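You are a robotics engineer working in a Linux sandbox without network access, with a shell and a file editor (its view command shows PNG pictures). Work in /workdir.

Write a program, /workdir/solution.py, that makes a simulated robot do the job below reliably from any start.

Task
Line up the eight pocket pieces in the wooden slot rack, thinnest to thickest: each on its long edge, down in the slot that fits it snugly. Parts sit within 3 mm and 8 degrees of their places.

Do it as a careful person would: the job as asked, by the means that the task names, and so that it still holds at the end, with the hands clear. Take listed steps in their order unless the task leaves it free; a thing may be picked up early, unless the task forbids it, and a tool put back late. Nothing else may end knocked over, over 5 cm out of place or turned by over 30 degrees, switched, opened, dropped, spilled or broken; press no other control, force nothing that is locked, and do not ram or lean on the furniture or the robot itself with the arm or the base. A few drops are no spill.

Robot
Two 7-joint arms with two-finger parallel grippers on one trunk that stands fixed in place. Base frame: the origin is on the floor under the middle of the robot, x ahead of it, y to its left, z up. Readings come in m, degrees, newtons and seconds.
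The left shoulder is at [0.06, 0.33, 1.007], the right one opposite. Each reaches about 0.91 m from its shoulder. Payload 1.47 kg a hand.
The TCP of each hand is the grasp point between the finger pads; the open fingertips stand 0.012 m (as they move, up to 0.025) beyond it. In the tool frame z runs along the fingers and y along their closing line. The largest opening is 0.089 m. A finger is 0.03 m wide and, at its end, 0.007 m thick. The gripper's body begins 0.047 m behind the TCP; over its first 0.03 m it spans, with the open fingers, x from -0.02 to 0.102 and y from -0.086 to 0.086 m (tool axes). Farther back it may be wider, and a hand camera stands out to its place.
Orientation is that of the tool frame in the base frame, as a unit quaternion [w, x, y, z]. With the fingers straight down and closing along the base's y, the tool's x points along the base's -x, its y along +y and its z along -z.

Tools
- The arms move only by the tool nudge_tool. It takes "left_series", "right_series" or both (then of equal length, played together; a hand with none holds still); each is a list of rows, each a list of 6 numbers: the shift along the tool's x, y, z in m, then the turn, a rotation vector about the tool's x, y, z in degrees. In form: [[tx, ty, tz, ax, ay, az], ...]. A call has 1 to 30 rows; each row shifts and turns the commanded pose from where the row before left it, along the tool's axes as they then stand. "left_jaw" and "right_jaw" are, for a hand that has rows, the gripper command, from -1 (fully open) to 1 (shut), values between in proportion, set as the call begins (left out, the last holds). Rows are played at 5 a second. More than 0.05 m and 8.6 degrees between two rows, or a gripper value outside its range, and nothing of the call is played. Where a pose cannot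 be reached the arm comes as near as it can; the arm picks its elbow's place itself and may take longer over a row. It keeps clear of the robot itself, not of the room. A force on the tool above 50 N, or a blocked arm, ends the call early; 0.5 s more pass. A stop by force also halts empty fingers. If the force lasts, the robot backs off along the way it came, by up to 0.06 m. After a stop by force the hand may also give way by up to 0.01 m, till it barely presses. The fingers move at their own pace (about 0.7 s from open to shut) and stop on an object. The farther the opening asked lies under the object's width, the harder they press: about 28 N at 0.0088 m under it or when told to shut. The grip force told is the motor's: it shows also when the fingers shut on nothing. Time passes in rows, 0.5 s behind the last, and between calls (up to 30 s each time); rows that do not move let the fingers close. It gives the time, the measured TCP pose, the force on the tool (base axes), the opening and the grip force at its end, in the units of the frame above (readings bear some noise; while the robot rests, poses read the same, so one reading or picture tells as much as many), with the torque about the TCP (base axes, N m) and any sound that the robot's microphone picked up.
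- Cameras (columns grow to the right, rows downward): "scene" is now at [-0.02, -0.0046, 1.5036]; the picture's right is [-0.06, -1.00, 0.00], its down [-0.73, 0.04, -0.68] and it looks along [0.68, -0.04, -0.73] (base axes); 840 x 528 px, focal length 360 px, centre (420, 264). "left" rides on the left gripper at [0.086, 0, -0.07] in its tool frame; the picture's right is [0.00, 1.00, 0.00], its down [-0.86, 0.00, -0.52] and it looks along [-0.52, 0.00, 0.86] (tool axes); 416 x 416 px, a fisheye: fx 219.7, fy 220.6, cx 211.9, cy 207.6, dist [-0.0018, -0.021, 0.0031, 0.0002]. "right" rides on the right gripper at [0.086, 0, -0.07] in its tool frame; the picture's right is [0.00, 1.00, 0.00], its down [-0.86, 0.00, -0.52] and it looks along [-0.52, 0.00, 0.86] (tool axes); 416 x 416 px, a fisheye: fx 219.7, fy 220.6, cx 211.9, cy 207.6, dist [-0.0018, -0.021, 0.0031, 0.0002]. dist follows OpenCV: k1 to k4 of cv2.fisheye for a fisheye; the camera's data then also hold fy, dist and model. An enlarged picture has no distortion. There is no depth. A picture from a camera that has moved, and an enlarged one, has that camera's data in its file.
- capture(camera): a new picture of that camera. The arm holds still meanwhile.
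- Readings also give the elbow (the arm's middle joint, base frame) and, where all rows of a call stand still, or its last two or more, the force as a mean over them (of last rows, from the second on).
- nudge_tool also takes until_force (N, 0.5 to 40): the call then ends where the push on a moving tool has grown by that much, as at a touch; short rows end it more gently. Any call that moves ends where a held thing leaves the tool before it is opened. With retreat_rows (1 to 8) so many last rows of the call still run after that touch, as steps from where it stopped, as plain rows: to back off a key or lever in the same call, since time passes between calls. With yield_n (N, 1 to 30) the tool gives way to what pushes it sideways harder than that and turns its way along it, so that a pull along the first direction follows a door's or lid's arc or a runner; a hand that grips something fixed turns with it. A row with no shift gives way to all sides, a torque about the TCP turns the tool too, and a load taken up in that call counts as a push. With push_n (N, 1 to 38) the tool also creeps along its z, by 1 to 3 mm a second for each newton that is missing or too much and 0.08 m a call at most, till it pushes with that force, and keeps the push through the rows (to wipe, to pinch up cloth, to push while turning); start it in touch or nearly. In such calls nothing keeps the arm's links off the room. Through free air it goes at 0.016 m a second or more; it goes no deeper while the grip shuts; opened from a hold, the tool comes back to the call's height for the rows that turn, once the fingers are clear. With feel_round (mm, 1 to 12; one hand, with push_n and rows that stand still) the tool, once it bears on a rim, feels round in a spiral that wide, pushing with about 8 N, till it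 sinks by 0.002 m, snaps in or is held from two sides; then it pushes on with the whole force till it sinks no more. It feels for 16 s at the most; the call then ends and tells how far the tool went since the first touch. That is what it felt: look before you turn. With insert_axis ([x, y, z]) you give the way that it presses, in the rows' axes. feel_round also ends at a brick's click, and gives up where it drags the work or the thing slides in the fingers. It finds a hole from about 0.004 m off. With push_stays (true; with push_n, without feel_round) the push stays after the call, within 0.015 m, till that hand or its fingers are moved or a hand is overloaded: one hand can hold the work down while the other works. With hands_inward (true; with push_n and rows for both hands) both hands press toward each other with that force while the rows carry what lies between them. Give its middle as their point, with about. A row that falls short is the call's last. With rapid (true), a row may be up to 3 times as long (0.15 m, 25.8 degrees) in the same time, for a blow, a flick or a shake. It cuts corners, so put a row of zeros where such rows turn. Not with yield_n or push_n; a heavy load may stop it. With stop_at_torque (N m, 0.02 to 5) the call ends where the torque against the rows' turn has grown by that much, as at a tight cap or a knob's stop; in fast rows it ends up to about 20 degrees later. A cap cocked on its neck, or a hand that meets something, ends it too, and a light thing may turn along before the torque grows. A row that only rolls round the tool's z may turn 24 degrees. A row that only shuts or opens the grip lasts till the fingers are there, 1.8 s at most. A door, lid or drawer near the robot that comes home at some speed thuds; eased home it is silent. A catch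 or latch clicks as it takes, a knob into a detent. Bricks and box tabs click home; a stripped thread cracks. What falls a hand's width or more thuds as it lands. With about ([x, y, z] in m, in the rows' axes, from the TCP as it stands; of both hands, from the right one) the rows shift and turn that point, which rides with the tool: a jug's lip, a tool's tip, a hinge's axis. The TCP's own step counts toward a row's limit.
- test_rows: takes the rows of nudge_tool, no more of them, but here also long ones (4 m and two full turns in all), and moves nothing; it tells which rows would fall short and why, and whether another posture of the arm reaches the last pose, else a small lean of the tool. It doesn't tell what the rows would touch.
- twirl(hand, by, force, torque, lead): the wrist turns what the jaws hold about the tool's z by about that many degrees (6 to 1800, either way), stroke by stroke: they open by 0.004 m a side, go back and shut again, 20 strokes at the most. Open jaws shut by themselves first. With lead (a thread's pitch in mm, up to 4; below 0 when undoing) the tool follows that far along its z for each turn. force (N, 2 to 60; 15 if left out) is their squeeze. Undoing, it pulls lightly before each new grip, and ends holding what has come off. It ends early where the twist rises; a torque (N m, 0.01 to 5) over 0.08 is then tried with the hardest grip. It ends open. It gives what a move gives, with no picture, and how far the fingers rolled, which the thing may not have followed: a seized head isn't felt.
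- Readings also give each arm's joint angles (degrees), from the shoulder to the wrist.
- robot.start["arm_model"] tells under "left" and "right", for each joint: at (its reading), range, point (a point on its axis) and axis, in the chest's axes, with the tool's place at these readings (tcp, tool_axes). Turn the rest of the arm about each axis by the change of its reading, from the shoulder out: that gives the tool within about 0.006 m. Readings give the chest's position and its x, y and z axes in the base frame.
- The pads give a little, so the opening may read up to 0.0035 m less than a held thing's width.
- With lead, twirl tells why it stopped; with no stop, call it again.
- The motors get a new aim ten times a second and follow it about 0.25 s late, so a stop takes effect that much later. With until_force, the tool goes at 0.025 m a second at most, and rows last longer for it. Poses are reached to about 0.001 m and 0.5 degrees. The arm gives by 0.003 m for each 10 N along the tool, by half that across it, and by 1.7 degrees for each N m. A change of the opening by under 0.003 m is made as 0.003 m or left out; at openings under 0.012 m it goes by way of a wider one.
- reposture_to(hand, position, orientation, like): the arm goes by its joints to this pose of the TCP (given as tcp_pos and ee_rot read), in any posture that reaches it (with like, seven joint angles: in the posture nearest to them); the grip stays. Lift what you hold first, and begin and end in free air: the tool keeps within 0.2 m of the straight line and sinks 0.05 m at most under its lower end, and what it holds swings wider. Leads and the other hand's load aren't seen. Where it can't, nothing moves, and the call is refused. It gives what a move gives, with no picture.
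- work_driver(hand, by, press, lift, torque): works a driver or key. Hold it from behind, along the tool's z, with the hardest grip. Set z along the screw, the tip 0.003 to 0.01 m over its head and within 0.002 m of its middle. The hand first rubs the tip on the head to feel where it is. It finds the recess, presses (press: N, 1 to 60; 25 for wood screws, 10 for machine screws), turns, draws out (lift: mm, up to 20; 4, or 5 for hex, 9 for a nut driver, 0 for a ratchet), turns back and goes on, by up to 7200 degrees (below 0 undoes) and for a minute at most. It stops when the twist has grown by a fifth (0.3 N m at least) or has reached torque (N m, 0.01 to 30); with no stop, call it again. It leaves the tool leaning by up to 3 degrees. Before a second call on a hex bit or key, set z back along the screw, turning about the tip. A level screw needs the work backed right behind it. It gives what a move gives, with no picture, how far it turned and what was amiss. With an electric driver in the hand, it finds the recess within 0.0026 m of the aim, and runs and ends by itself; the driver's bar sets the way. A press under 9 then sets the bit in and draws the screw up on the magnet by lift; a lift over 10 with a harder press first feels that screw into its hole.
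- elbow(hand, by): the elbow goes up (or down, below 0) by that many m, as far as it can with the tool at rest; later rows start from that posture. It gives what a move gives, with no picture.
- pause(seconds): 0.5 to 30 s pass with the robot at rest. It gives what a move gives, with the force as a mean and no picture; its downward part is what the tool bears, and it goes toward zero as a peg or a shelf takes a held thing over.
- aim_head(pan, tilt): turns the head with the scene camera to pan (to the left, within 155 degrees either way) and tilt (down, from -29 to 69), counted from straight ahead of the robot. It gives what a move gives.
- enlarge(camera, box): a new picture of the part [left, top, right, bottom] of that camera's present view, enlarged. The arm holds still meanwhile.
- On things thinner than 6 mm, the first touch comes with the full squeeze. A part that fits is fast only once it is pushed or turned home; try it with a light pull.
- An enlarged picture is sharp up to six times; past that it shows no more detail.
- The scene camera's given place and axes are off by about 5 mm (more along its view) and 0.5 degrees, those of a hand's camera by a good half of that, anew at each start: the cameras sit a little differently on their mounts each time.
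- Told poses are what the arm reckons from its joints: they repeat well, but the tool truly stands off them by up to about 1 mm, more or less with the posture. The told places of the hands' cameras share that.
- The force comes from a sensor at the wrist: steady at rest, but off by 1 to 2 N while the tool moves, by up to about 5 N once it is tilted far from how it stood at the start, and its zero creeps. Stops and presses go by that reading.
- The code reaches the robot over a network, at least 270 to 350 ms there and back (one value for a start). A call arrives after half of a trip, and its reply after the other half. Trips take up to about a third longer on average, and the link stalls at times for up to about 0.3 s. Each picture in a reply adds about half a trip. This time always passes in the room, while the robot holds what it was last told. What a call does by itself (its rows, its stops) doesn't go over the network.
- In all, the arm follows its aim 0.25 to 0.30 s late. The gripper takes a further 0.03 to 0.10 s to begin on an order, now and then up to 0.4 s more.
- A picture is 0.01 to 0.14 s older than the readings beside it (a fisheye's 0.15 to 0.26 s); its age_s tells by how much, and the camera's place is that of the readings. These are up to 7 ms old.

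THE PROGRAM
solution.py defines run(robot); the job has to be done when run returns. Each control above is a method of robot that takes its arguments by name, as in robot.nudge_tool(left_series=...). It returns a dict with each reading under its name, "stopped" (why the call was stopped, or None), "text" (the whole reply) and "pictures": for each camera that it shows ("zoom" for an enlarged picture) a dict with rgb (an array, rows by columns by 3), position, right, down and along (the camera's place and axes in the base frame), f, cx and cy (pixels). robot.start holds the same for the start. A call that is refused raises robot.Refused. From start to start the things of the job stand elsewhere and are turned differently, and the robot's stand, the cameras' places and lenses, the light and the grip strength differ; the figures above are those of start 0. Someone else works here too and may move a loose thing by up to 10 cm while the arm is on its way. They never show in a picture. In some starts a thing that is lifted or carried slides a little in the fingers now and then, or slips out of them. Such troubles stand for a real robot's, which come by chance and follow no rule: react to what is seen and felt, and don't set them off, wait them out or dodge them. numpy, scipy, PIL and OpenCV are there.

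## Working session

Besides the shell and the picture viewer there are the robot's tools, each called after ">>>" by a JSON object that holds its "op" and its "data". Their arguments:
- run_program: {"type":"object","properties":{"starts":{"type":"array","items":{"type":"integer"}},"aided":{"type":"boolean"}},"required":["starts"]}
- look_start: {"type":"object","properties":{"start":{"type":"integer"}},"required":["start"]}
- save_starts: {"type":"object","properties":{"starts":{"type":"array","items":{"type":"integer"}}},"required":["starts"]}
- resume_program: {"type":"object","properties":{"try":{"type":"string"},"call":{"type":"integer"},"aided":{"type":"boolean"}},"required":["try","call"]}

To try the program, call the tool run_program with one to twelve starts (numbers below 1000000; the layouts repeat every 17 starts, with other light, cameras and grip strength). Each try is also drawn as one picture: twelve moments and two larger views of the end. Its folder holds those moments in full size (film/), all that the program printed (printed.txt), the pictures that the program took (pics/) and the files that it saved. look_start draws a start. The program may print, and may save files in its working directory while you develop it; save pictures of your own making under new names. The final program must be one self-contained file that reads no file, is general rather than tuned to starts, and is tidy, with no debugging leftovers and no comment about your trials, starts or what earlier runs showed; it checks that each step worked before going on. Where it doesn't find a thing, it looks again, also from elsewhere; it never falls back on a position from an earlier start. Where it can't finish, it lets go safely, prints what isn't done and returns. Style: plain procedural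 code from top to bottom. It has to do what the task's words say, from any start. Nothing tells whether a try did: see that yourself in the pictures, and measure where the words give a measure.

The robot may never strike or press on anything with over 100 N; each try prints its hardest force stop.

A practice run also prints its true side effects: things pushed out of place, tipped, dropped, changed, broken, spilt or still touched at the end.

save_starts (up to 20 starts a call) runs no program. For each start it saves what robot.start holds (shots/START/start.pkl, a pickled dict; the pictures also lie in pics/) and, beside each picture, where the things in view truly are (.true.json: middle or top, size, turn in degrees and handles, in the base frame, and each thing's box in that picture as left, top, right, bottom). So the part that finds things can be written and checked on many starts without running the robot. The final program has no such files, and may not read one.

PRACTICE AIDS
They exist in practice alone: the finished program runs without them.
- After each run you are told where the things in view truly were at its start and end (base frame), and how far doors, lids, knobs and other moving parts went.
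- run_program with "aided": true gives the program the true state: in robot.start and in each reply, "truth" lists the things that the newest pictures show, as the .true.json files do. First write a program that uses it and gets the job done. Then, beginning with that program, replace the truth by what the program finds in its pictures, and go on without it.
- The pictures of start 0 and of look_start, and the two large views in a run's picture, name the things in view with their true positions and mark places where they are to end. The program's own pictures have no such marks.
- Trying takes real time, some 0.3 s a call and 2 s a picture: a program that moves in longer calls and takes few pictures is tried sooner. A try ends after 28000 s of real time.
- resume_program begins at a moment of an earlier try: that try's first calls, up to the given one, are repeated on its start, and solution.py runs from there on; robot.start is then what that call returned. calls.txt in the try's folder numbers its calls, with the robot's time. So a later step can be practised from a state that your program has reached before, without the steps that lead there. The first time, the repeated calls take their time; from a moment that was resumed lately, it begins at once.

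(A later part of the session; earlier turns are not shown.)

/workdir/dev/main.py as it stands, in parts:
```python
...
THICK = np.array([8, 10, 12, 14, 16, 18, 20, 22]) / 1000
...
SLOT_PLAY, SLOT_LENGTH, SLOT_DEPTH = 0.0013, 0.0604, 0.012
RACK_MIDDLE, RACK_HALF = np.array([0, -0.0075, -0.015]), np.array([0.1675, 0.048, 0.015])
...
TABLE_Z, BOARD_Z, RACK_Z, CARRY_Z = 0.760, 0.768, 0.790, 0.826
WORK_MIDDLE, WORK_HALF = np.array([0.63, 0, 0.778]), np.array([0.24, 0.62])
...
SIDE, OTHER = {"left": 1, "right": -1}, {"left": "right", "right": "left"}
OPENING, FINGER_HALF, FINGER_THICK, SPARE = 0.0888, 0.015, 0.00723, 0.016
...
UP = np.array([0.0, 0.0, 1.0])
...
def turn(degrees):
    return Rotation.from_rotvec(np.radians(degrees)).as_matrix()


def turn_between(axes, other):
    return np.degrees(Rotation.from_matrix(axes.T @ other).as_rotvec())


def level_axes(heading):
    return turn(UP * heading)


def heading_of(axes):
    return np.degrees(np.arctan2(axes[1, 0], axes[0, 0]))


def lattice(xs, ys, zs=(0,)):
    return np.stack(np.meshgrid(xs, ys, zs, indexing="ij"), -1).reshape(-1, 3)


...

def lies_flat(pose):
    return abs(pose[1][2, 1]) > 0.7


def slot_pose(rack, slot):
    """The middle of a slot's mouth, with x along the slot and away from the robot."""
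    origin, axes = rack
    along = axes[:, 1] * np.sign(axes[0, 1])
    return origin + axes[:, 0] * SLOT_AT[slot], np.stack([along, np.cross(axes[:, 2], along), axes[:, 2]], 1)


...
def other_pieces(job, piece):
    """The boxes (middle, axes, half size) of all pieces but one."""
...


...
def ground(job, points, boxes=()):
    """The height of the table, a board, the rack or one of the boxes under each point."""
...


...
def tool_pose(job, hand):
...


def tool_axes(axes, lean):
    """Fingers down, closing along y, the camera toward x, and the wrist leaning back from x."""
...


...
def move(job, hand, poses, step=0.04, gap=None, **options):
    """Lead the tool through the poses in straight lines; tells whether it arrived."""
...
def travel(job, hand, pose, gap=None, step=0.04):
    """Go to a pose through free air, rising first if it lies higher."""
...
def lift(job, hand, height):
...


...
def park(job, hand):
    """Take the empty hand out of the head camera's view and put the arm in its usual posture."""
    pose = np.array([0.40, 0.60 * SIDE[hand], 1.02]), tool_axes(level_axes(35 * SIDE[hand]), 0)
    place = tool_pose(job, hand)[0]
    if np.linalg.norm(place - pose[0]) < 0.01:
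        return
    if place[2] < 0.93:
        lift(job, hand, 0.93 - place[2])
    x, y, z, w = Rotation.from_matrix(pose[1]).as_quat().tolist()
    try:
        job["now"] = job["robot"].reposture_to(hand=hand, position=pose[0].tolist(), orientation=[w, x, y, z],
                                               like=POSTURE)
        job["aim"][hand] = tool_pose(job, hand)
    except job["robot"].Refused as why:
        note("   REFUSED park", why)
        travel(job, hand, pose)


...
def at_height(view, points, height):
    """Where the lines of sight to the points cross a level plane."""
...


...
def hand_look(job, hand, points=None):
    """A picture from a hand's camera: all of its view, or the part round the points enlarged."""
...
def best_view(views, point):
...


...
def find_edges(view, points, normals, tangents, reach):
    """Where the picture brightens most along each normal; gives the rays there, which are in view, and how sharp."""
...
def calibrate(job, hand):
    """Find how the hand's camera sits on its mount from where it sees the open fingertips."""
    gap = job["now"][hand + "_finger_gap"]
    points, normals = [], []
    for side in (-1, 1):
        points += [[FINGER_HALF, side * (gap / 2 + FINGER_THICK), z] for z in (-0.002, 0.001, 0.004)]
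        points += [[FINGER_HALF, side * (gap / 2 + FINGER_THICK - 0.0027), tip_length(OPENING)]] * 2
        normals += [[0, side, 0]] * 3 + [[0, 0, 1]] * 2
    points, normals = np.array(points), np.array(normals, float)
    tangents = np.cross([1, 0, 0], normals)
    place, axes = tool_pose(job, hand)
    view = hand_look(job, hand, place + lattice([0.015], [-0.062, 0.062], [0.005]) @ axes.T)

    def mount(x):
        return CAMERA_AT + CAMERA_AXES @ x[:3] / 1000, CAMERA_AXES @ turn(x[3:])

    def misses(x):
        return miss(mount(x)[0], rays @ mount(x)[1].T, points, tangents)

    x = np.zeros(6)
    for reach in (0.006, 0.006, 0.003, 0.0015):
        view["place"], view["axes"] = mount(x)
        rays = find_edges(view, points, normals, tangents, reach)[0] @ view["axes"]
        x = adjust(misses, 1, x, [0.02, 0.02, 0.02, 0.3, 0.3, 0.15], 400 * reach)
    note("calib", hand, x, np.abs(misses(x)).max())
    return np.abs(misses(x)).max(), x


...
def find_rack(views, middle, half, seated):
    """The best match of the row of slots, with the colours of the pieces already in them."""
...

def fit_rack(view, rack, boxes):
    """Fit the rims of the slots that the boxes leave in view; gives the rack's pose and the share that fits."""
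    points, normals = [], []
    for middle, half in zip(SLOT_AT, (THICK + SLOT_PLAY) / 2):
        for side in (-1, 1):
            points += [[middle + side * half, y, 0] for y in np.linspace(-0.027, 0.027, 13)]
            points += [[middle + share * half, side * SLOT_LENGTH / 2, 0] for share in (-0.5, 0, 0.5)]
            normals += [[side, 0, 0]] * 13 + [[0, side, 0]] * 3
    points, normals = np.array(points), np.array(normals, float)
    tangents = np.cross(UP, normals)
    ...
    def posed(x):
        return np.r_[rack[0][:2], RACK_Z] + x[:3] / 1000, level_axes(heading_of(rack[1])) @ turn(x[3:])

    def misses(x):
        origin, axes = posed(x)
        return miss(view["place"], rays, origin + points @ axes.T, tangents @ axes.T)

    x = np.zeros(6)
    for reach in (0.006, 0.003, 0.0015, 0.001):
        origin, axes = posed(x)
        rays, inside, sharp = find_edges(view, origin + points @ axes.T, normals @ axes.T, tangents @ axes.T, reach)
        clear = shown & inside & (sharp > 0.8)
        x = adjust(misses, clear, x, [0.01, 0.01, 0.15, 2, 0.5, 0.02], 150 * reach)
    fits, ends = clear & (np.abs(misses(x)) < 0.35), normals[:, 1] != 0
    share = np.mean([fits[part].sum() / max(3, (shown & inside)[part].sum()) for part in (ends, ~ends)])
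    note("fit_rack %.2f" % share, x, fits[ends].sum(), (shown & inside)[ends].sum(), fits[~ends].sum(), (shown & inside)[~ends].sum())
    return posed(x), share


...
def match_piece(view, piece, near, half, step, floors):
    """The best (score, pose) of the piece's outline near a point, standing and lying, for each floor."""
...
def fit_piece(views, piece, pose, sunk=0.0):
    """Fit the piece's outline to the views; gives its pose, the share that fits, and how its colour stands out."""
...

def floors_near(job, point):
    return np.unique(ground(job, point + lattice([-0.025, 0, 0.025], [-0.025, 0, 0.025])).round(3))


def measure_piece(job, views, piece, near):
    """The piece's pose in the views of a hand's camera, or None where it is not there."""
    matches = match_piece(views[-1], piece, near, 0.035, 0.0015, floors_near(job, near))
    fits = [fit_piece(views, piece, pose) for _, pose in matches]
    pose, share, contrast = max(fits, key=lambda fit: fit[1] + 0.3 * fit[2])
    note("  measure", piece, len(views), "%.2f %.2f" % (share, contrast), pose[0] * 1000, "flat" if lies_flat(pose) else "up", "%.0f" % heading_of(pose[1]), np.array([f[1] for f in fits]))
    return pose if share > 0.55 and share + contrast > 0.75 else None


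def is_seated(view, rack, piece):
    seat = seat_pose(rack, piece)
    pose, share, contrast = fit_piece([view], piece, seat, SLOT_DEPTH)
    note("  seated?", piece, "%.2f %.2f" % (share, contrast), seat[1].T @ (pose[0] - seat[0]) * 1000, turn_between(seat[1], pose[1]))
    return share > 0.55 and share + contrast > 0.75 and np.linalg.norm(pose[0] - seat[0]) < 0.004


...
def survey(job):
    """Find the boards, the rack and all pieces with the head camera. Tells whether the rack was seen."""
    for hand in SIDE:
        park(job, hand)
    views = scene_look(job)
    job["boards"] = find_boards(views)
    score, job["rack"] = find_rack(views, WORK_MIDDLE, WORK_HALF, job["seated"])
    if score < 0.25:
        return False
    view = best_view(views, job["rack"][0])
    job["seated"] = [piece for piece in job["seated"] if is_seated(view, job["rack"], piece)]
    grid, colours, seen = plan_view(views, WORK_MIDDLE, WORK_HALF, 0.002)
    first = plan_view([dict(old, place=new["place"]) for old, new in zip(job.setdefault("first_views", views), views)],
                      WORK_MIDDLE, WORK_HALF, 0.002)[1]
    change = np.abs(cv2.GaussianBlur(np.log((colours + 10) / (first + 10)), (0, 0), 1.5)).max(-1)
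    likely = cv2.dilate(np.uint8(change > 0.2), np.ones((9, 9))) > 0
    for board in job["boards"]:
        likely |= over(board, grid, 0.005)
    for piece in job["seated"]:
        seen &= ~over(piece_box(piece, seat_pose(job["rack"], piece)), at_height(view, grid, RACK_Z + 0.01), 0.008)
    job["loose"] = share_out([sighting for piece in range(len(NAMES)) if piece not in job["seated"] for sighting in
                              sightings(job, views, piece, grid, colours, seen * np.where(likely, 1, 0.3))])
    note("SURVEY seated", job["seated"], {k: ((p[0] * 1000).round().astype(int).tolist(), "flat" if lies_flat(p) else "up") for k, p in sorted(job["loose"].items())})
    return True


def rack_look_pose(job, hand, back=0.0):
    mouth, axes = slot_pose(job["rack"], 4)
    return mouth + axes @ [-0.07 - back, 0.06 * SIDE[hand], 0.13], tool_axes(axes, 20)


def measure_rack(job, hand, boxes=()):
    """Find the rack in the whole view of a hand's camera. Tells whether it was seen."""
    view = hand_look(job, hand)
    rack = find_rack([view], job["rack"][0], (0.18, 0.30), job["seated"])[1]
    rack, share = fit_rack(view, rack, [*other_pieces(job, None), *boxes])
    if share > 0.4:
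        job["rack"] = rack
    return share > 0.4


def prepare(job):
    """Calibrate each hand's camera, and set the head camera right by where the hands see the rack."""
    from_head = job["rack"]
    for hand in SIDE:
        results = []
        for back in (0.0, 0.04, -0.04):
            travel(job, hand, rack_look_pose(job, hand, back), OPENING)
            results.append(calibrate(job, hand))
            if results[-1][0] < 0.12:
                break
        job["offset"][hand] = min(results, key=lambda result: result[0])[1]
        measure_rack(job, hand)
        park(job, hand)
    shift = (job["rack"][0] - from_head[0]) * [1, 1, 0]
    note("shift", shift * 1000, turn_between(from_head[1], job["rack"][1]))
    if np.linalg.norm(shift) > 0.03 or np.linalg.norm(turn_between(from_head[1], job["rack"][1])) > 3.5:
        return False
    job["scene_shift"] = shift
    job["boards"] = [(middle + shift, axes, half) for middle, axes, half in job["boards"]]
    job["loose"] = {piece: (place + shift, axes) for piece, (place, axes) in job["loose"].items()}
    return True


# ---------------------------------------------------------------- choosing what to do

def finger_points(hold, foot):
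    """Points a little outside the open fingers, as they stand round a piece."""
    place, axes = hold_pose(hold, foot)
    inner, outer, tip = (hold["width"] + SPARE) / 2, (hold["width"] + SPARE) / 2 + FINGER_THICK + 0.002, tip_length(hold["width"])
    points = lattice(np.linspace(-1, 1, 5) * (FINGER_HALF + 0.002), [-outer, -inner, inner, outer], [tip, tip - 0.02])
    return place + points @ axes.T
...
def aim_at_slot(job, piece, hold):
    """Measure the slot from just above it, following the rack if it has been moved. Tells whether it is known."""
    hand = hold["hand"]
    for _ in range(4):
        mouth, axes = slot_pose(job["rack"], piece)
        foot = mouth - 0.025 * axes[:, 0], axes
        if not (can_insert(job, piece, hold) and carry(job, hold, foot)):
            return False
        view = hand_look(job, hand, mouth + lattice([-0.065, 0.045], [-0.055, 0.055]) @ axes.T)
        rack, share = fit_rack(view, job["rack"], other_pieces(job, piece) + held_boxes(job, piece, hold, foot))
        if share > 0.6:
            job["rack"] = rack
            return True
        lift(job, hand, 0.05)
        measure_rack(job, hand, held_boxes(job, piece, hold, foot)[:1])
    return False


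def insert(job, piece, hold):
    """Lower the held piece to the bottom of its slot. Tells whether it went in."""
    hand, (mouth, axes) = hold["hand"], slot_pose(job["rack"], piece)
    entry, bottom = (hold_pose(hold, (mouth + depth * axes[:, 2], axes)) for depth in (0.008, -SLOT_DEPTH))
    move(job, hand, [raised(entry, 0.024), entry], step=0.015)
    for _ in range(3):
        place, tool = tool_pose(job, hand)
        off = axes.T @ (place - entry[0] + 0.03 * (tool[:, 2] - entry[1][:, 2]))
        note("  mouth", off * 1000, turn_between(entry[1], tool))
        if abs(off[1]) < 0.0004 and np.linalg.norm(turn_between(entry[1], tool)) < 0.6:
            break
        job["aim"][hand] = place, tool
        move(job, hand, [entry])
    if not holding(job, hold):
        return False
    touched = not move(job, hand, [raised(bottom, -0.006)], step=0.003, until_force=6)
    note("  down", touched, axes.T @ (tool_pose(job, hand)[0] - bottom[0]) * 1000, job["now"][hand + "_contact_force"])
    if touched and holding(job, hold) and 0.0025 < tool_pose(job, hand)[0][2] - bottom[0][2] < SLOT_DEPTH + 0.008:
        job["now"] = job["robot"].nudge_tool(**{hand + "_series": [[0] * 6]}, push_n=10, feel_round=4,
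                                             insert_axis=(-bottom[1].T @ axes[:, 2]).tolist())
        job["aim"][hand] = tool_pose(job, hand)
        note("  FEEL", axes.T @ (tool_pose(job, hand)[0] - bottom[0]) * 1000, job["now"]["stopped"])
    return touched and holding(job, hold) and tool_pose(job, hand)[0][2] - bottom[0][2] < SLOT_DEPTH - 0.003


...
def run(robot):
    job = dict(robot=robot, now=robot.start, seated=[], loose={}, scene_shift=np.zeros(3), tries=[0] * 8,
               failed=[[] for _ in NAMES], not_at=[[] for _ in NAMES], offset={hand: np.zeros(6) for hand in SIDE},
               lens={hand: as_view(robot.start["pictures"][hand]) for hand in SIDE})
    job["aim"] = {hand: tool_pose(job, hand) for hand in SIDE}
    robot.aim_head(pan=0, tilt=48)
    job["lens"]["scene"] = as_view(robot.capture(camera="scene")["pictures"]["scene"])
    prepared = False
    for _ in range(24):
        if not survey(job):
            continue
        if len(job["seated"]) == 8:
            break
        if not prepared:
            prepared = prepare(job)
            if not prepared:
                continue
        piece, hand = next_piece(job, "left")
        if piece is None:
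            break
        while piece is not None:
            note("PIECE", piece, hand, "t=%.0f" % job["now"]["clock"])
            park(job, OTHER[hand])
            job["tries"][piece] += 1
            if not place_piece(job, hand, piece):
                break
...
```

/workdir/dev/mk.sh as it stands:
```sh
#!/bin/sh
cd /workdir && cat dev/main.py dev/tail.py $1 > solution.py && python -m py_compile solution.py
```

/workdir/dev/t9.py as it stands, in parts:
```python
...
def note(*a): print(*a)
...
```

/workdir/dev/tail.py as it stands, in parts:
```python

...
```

View /workdir/pics/m.png

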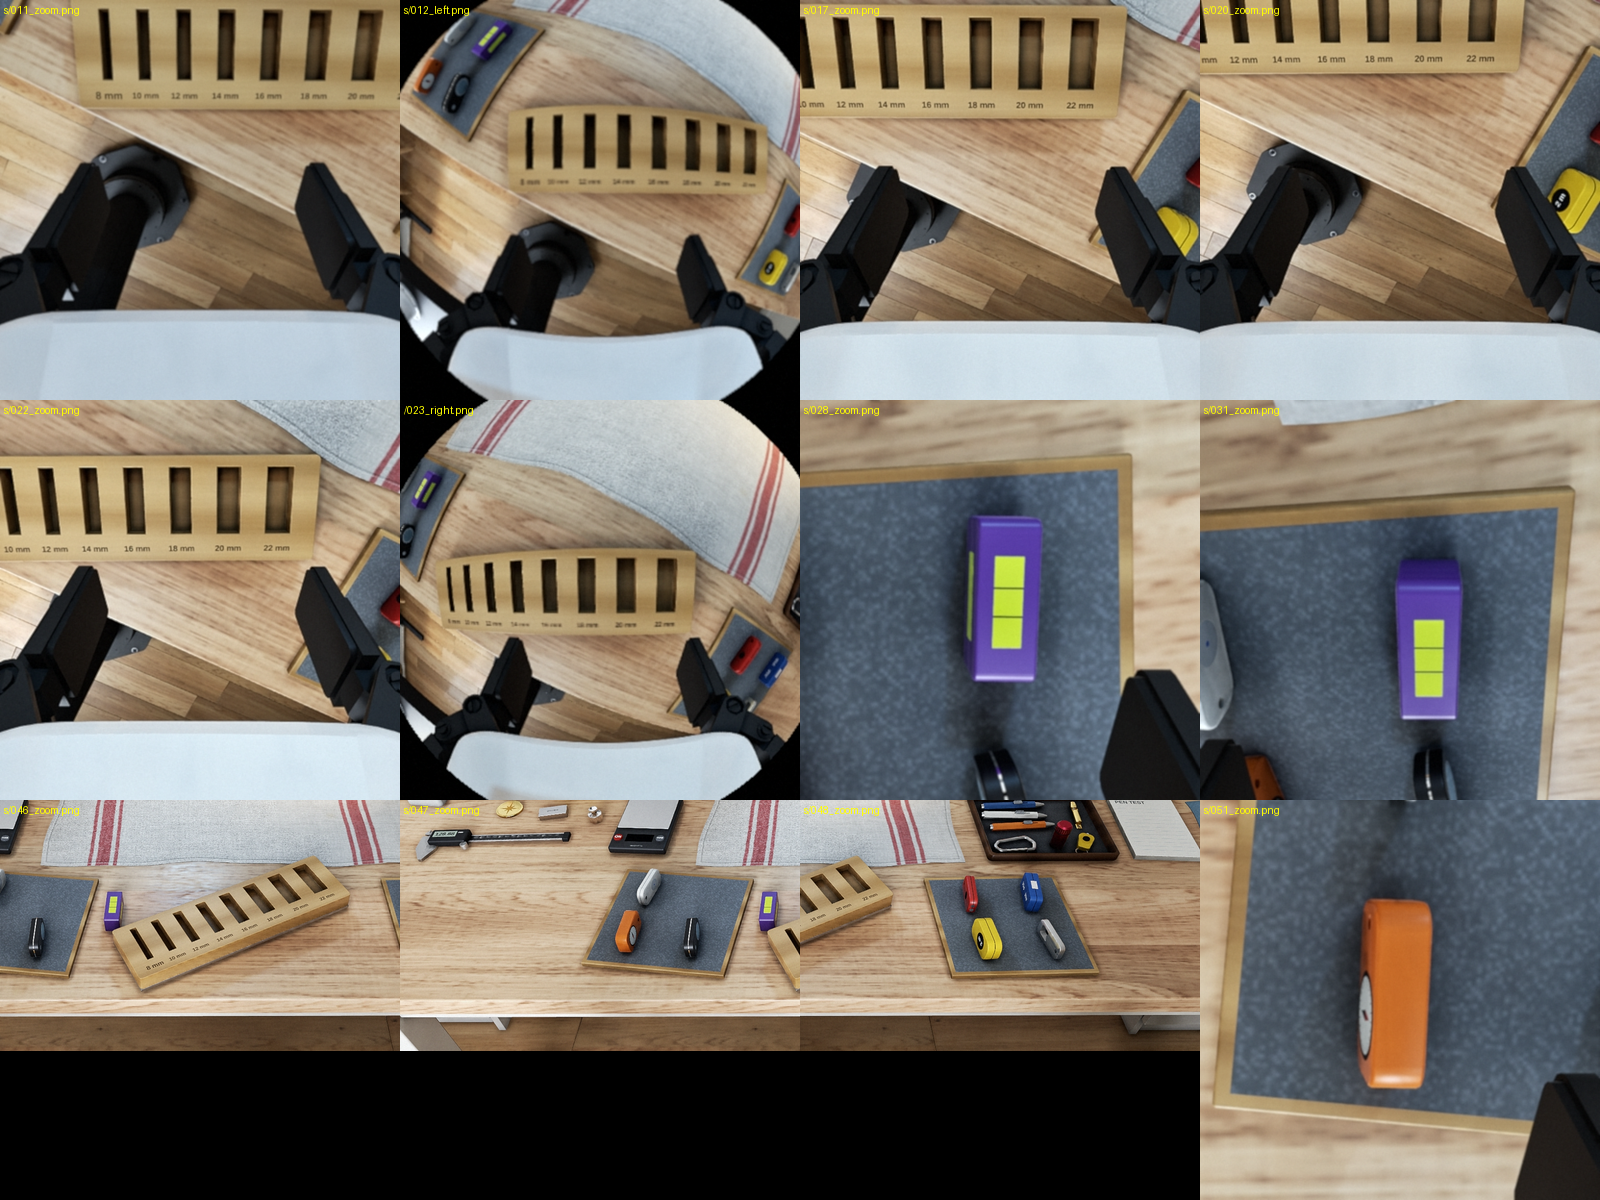

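```bash
cd /workdir/dev && python - <<'EOF'
s=open('main.py').read()
def rep(a,b,n=1):
    global s
    assert s.count(a)>=1,a
    s=s.replace(a,b)
# calibration
rep('''    """Find how the hand's camera sits on its mount from where it sees the open fingertips."""''',
    '''    """How the hand's camera sits on its mount, from where it sees the open fingertips; gives (merit, offset)."""''')
rep('''        rays = find_edges(view, points, normals, tangents, reach)[0] @ view["axes"]
''','''        rays, _, sharp = find_edges(view, points, normals, tangents, reach)
        rays = rays @ view["axes"]
''')
rep('''    note("calib", hand, x, np.abs(misses(x)).max())
    return np.abs(misses(x)).max(), x
''','''    note("calib", hand, x, "%.2f" % np.abs(misses(x)).max(), sharp)
    return min(sharp.min() / 4, 0.12 / np.abs(misses(x)).max()), x
''')
# rack fit
rep('''def fit_rack(view, rack, boxes):
    """Fit the rims of the slots that the boxes leave in view; gives the rack's pose and the share that fits."""''',
'''def fit_rack(view, rack, boxes, tilt_spring=20):
    """Fit the rims of the slots that the boxes leave in view; gives the rack's pose and the share that fits.

    The rack lies on the table, or with one end on a board."""''')
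rep('''        return np.r_[rack[0][:2], RACK_Z] + x[:3] / 1000, level_axes(heading_of(rack[1])) @ turn(x[3:])
''','''        axes = level_axes(x[3]) @ rack[1] @ turn([0, x[4], 0])
        return np.r_[rack[0][:2], RACK_Z + RACK_HALF[0] * abs(axes[2, 0])] + x[:3] / 1000, axes
''')
rep('''    x = np.zeros(6)
    for reach in (0.006, 0.003, 0.0015, 0.001):''','''    x = np.zeros(5)
    for reach in (0.006, 0.003, 0.0015, 0.001):''')
rep('''[0.01, 0.01, 0.15, 2, 0.5, 0.02], 150 * reach)''','''[0.01, 0.01, 0.7, 0.1, tilt_spring], 150 * reach)''')
rep('''fit_rack(view, rack, [*other_pieces(job, None), *boxes])''','''fit_rack(view, rack, [*other_pieces(job, None), *boxes], tilt_spring=1)''')
rep('''        foot = mouth - 0.025 * axes[:, 0], axes
''','''        foot = mouth + axes @ [-0.012, SIDE[hand] * (0.018 + THICK[piece]), 0], axes
''')
rep('''mouth + lattice([-0.065, 0.045], [-0.055, 0.055]) @ axes.T)''','''mouth + lattice([-0.05, 0.05], [-0.055, 0.055]) @ axes.T)''')
# seated
rep('''    return share > 0.55 and share + contrast > 0.75 and np.linalg.norm(pose[0] - seat[0]) < 0.004
''','''    aside = np.linalg.norm(at_height(view, pose[0], seat[0][2]) - seat[0])
    return share > 0.55 and share + contrast > 0.75 and aside < tolerance and pose[0][2] - seat[0][2] < 0.0055
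''')
rep('def is_seated(view, rack, piece):','def is_seated(view, rack, piece, tolerance=0.003):')
# floors
a=s.index('def floors_near'); b=s.index('def is_seated')
s=s[:a]+'''def measure_piece(job, views, piece, near):
    """The piece's pose in the views of a hand's camera, or None where it is not there."""
    floors = np.unique(ground(job, near + lattice([-0.025, 0, 0.025], [-0.025, 0, 0.025])))
    matches = match_piece(views[-1], piece, near, 0.035, 0.0015, floors)
    fits = [fit_piece(views, piece, pose) for _, pose in matches]
    if floors[-1] > RACK_Z - 0.004:
        place, axes = matches[-2][1]
        in_slot = at_height(views[-1], place, place[2] - SLOT_DEPTH / 2) - UP * SLOT_DEPTH / 2, axes
        fits.append(fit_piece(views, piece, in_slot, SLOT_DEPTH))
    pose, share, contrast = max(fits, key=lambda fit: fit[1] + 0.3 * fit[2])
    note("  measure", piece, len(views), "%.2f %.2f" % (share, contrast), pose[0] * 1000, "flat" if lies_flat(pose) else "up", "%.0f" % heading_of(pose[1]), np.array([f[1] for f in fits]))
    return pose if share > 0.55 and share + contrast > 0.75 else None


'''+s[b:]
# survey
rep('''    score, job["rack"] = find_rack(views, WORK_MIDDLE, WORK_HALF, job["seated"])
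    if score < 0.25:
        return False
    view = best_view(views, job["rack"][0])
    job["seated"] = [piece for piece in job["seated"] if is_seated(view, job["rack"], piece)]
''','''    score, rack = find_rack(views, WORK_MIDDLE, WORK_HALF, job["seated"])
    if score < 0.25:
        return False
    if not (job["rack_measured"] and alike(rack, job["rack"], 0.008)):
        job["rack"], job["rack_measured"] = rack, False
    view = best_view(views, rack[0])
    job["seated"] = [piece for piece in job["seated"] if is_seated(view, rack, piece, 0.007)]
''')
rep('''def lies_flat(''','''def alike(pose, other, distance):
    return np.linalg.norm((pose[0] - other[0])[:2]) < distance and np.linalg.norm(turn_between(pose[1], other[1])) < 3.5


def lies_flat(''')
a=s.index('def rack_look_pose'); b=s.index('# ---------------------------------------------------------------- choosing')
s=s[:a]+'''def measure_rack(job, hand, boxes=()):
    """Find the rack in the whole view of a hand's camera. Tells whether it was seen."""
    view = hand_look(job, hand)
    rack = find_rack([view], job["rack"][0], (0.18, 0.30), job["seated"])[1]
    rack, share = fit_rack(view, rack, [*other_pieces(job, None), *boxes], tilt_spring=1)
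    if share > 0.4:
        job["rack"], job["rack_measured"] = rack, True
    return share > 0.4


def look_at_rack(job, hand):
    """Measure the rack from above, and set the head camera right by it. Tells whether both cameras agree."""
    from_head, (mouth, axes) = job["rack"], slot_pose(job["rack"], 4)
    park(job, OTHER[hand])
    travel(job, hand, (mouth + axes @ [-0.07, 0.03 * SIDE[hand], 0.13], tool_axes(axes, 20)), OPENING)
    if not (measure_rack(job, hand) and alike(from_head, job["rack"], 0.03)):
        job["rack_measured"] = False
        return False
    shift = (job["rack"][0] - from_head[0]) * [1, 1, 0]
    note("shift", shift * 1000, turn_between(from_head[1], job["rack"][1]))
    job["scene_shift"] = job["scene_shift"] + shift
    job["boards"] = [(middle + shift, axes, half) for middle, axes, half in job["boards"]]
    job["loose"] = {piece: (place + shift, axes) for piece, (place, axes) in job["loose"].items()}
    return True


def calibrate_over_table(job, hand):
    """Calibrate a hand's camera at a place where the dark fingertips stand out against the table."""
    park(job, OTHER[hand])
    results = []
    for shift in ([0.06, 0.04, 0.12], [0.10, 0.02, 0.12], [-0.04, 0.05, 0.12], [0.02, 0.10, 0.12]):
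        place = job["rack"][0] + np.multiply(shift, [1, SIDE[hand], 1])
        travel(job, hand, (place, tool_axes(level_axes(-15 * SIDE[hand]), 40)), OPENING)
        results.append(calibrate(job, hand))
        if results[-1][0] > 1:
            break
    job["offset"][hand] = max(results, key=lambda result: result[0])[1]


'''+s[b:]
rep('''    prepared = False
''','')
rep('''        if not prepared:
            prepared = prepare(job)
            if not prepared:
                continue
''','''        for hand in ("right", "left"):
            if not job["offset"][hand].any():
                calibrate_over_table(job, hand)
        if not job["rack_measured"] and not look_at_rack(job, "left"):
            continue
''')
rep('''tries=[0] * 8,
''','''tries=[0] * 8, rack_measured=False,
''')
rep('''    if place[2] < 0.93:
        lift(job, hand, 0.93 - place[2])
''','''    if place[2] < 0.97:
        move(job, hand, [(np.r_[place[:2], max(place[2], 0.90)], job["aim"][hand][1]), pose])
''')
rep('0.0025 < tool_pose(job, hand)[0][2] - bottom[0][2] < SLOT_DEPTH + 0.008','0.007 < tool_pose(job, hand)[0][2] - bottom[0][2] < SLOT_DEPTH + 0.010')
open('main.py','w').write(s)
EOF
./mk.sh; cat > show.sh <<'EOF'
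#!/bin/sh
for r in "$@"; do echo == $r; grep -v "sight\|TEXT nudge_tool \['the\|  hold \|boards" /workdir/runs/$r/notes.txt | cut -c1-190; done
EOF
chmod +x show.sh
```

```text
(no output)
```

>>> {"op": "run_program", "data": {"starts": [21,29,5]}}

```text
start 21: the program ran to its end; ended at 526 s after 234 calls; force stops 0; side effects: none; picture: runs/013_start21/film.png
truly, at the start (base frame, m): slot rack middle [0.661, 0.037, 0.775], turned -93.0 degrees; bottle opener middle [0.565, -0.295, 0.781], turned -82.0 degrees; key finder middle [0.654, 0.394, 0.783], turned -99.0 degrees; keyring light middle [0.655, -0.205, 0.781], turned 82.0 degrees; pocket loupe middle [0.559, 0.309, 0.783], turned -83.0 degrees; pocket compass middle [0.564, 0.399, 0.784], turned 91.0 degrees; pill case middle [0.655, -0.295, 0.782], turned -99.0 degrees; pocket tape measure middle [0.565, -0.205, 0.785], turned -87.0 degrees; pocket level middle [0.649, 0.304, 0.781], turned -97.0 degrees; line-up parts board middle [0.61, -0.25, 0.764], turned -90.0 degrees
truly, at the end (base frame, m): slot rack middle [0.659, 0.037, 0.775], turned -93.0 degrees; bottle opener middle [0.569, 0.18, 0.773], turned -90.0 degrees; key finder middle [0.673, 0.144, 0.793], turned -93.0 degrees; keyring light middle [0.671, 0.109, 0.791], turned 87.0 degrees; pocket loupe middle [0.668, 0.071, 0.793], turned -93.0 degrees; pocket compass middle [0.666, 0.033, 0.794], turned 87.0 degrees; pill case middle [0.664, -0.008, 0.792], turned -93.0 degrees; pocket tape measure middle [0.663, -0.051, 0.795], turned -93.0 degrees; pocket level middle [0.661, -0.096, 0.791], turned -93.0 degrees; line-up parts board middle [0.607, 0.351, 0.764], turned -93.0 degrees
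truly, parts that move: carabiner gate turns from 0 (shut) to 32 (open) degrees: -0 at the start, -0 to -0 on the way, -0 at the end; lifting lever turns from 0 (shut) to 38 (open) degrees: -0 at the start, -0 to -0 on the way, -0 at the end; tare key slides from 0 (shut) to 2 (open) mm: -0 at the start, -0 to -0 on the way, -0 at the end; scale power key slides from 0 (shut) to 2 (open) mm: -0 at the start, -0 to -0 on the way, -0 at the end; orange pen thumb slider slides from 0 (shut) to 8 (open) mm: 0 at the start, 0 to 0 on the way, 0 at the end; white pen thumb slider slides from 0 (shut) to 8 (open) mm: 0 at the start, 0 to 0 on the way, 0 at the end
Not in its slot: bottle opener

start 29: the program ran to its end; ended at 298 s after 156 calls; force stops 0; side effects: none; picture: runs/013_start29/film.png
truly, at the start (base frame, m): slot rack middle [0.609, 0.01, 0.775], turned -86.0 degrees; bottle opener middle [0.548, -0.333, 0.781], turned -82.0 degrees; key finder middle [0.643, 0.377, 0.783], turned -99.0 degrees; keyring light middle [0.637, -0.242, 0.781], turned 82.0 degrees; pocket loupe middle [0.549, 0.292, 0.783], turned -83.0 degrees; pocket compass middle [0.553, 0.382, 0.784], turned 91.0 degrees; pill case middle [0.638, -0.332, 0.782], turned -99.0 degrees; pocket tape measure middle [0.547, -0.243, 0.785], turned -87.0 degrees; pocket level middle [0.639, 0.287, 0.781], turned -97.0 degrees; line-up parts board middle [0.596, 0.335, 0.764], turned -93.0 degrees; line-up parts board middle [0.593, -0.287, 0.764], turned -90.0 degrees
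truly, at the end (base frame, m): slot rack middle [0.609, 0.01, 0.775], turned -86.0 degrees; bottle opener middle [0.609, 0.15, 0.791], turned -86.0 degrees; key finder middle [0.61, 0.118, 0.793], turned -86.0 degrees; keyring light middle [0.612, 0.083, 0.791], turned 94.0 degrees; pocket loupe middle [0.616, 0.046, 0.793], turned -86.0 degrees; pocket compass middle [0.618, 0.007, 0.794], turned 94.0 degrees; pill case middle [0.621, -0.035, 0.792], turned -86.0 degrees; pocket tape measure middle [0.624, -0.077, 0.795], turned -87.0 degrees; pocket level middle [0.626, -0.122, 0.791], turned -87.0 degrees; line-up parts board middle [0.596, 0.335, 0.764], turned -93.0 degrees; line-up parts board middle [0.593, -0.287, 0.764], turned -90.0 degrees
truly, parts that move: carabiner gate turns from 0 (shut) to 32 (open) degrees: -0 at the start, -0 to -0 on the way, -0 at the end; lifting lever turns from 0 (shut) to 38 (open) degrees: -0 at the start, -0 to -0 on the way, -0 at the end; tare key slides from 0 (shut) to 2 (open) mm: -0 at the start, -0 to -0 on the way, -0 at the end; scale power key slides from 0 (shut) to 2 (open) mm: -0 at the start, -0 to -0 on the way, -0 at the end
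All eight pieces stand in their slots.

start 5: the program ran to its end; ended at 384 s after 181 calls; force stops 0; side effects: none; picture: runs/013_start5/film.png
truly, at the start (base frame, m): slot rack middle [0.697, 0.026, 0.778], turned -96.0 degrees; bottle opener middle [0.64, -0.289, 0.781], turned -82.0 degrees; key finder middle [0.762, 0.427, 0.783], turned -95.0 degrees; keyring light middle [0.729, -0.198, 0.781], turned 82.0 degrees; pocket loupe middle [0.673, 0.336, 0.783], turned -79.0 degrees; pocket compass middle [0.672, 0.426, 0.784], turned 95.0 degrees; pill case middle [0.73, -0.288, 0.782], turned -99.0 degrees; pocket tape measure middle [0.639, -0.199, 0.785], turned -87.0 degrees; pocket level middle [0.763, 0.337, 0.781], turned -93.0 degrees
truly, at the end (base frame, m): slot rack middle [0.697, 0.026, 0.778], turned -96.0 degrees; bottle opener middle [0.72, 0.165, 0.791], turned -96.0 degrees; key finder middle [0.715, 0.132, 0.794], turned -96.0 degrees; keyring light middle [0.713, 0.097, 0.793], turned 85.0 degrees; pocket loupe middle [0.708, 0.06, 0.795], turned -95.0 degrees; pocket compass middle [0.705, 0.021, 0.797], turned 84.0 degrees; pill case middle [0.701, -0.019, 0.796], turned -95.0 degrees; pocket tape measure middle [0.696, -0.062, 0.799], turned -95.0 degrees; pocket level middle [0.692, -0.107, 0.797], turned -96.0 degrees
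truly, parts that move: carabiner gate turns from 0 (shut) to 32 (open) degrees: -0 at the start, -0 to -0 on the way, -0 at the end; lifting lever turns from 0 (shut) to 38 (open) degrees: -0 at the start, -0 to -0 on the way, -0 at the end; tare key slides from 0 (shut) to 2 (open) mm: -0 at the start, -0 to -0 on the way, -0 at the end; scale power key slides from 0 (shut) to 2 (open) mm: -0 at the start, -0 to -0 on the way, -0 at the end; orange pen thumb slider slides from 0 (shut) to 8 (open) mm: 0 at the start, 0 to 0 on the way, 0 at the end
All eight pieces stand in their slots.
```

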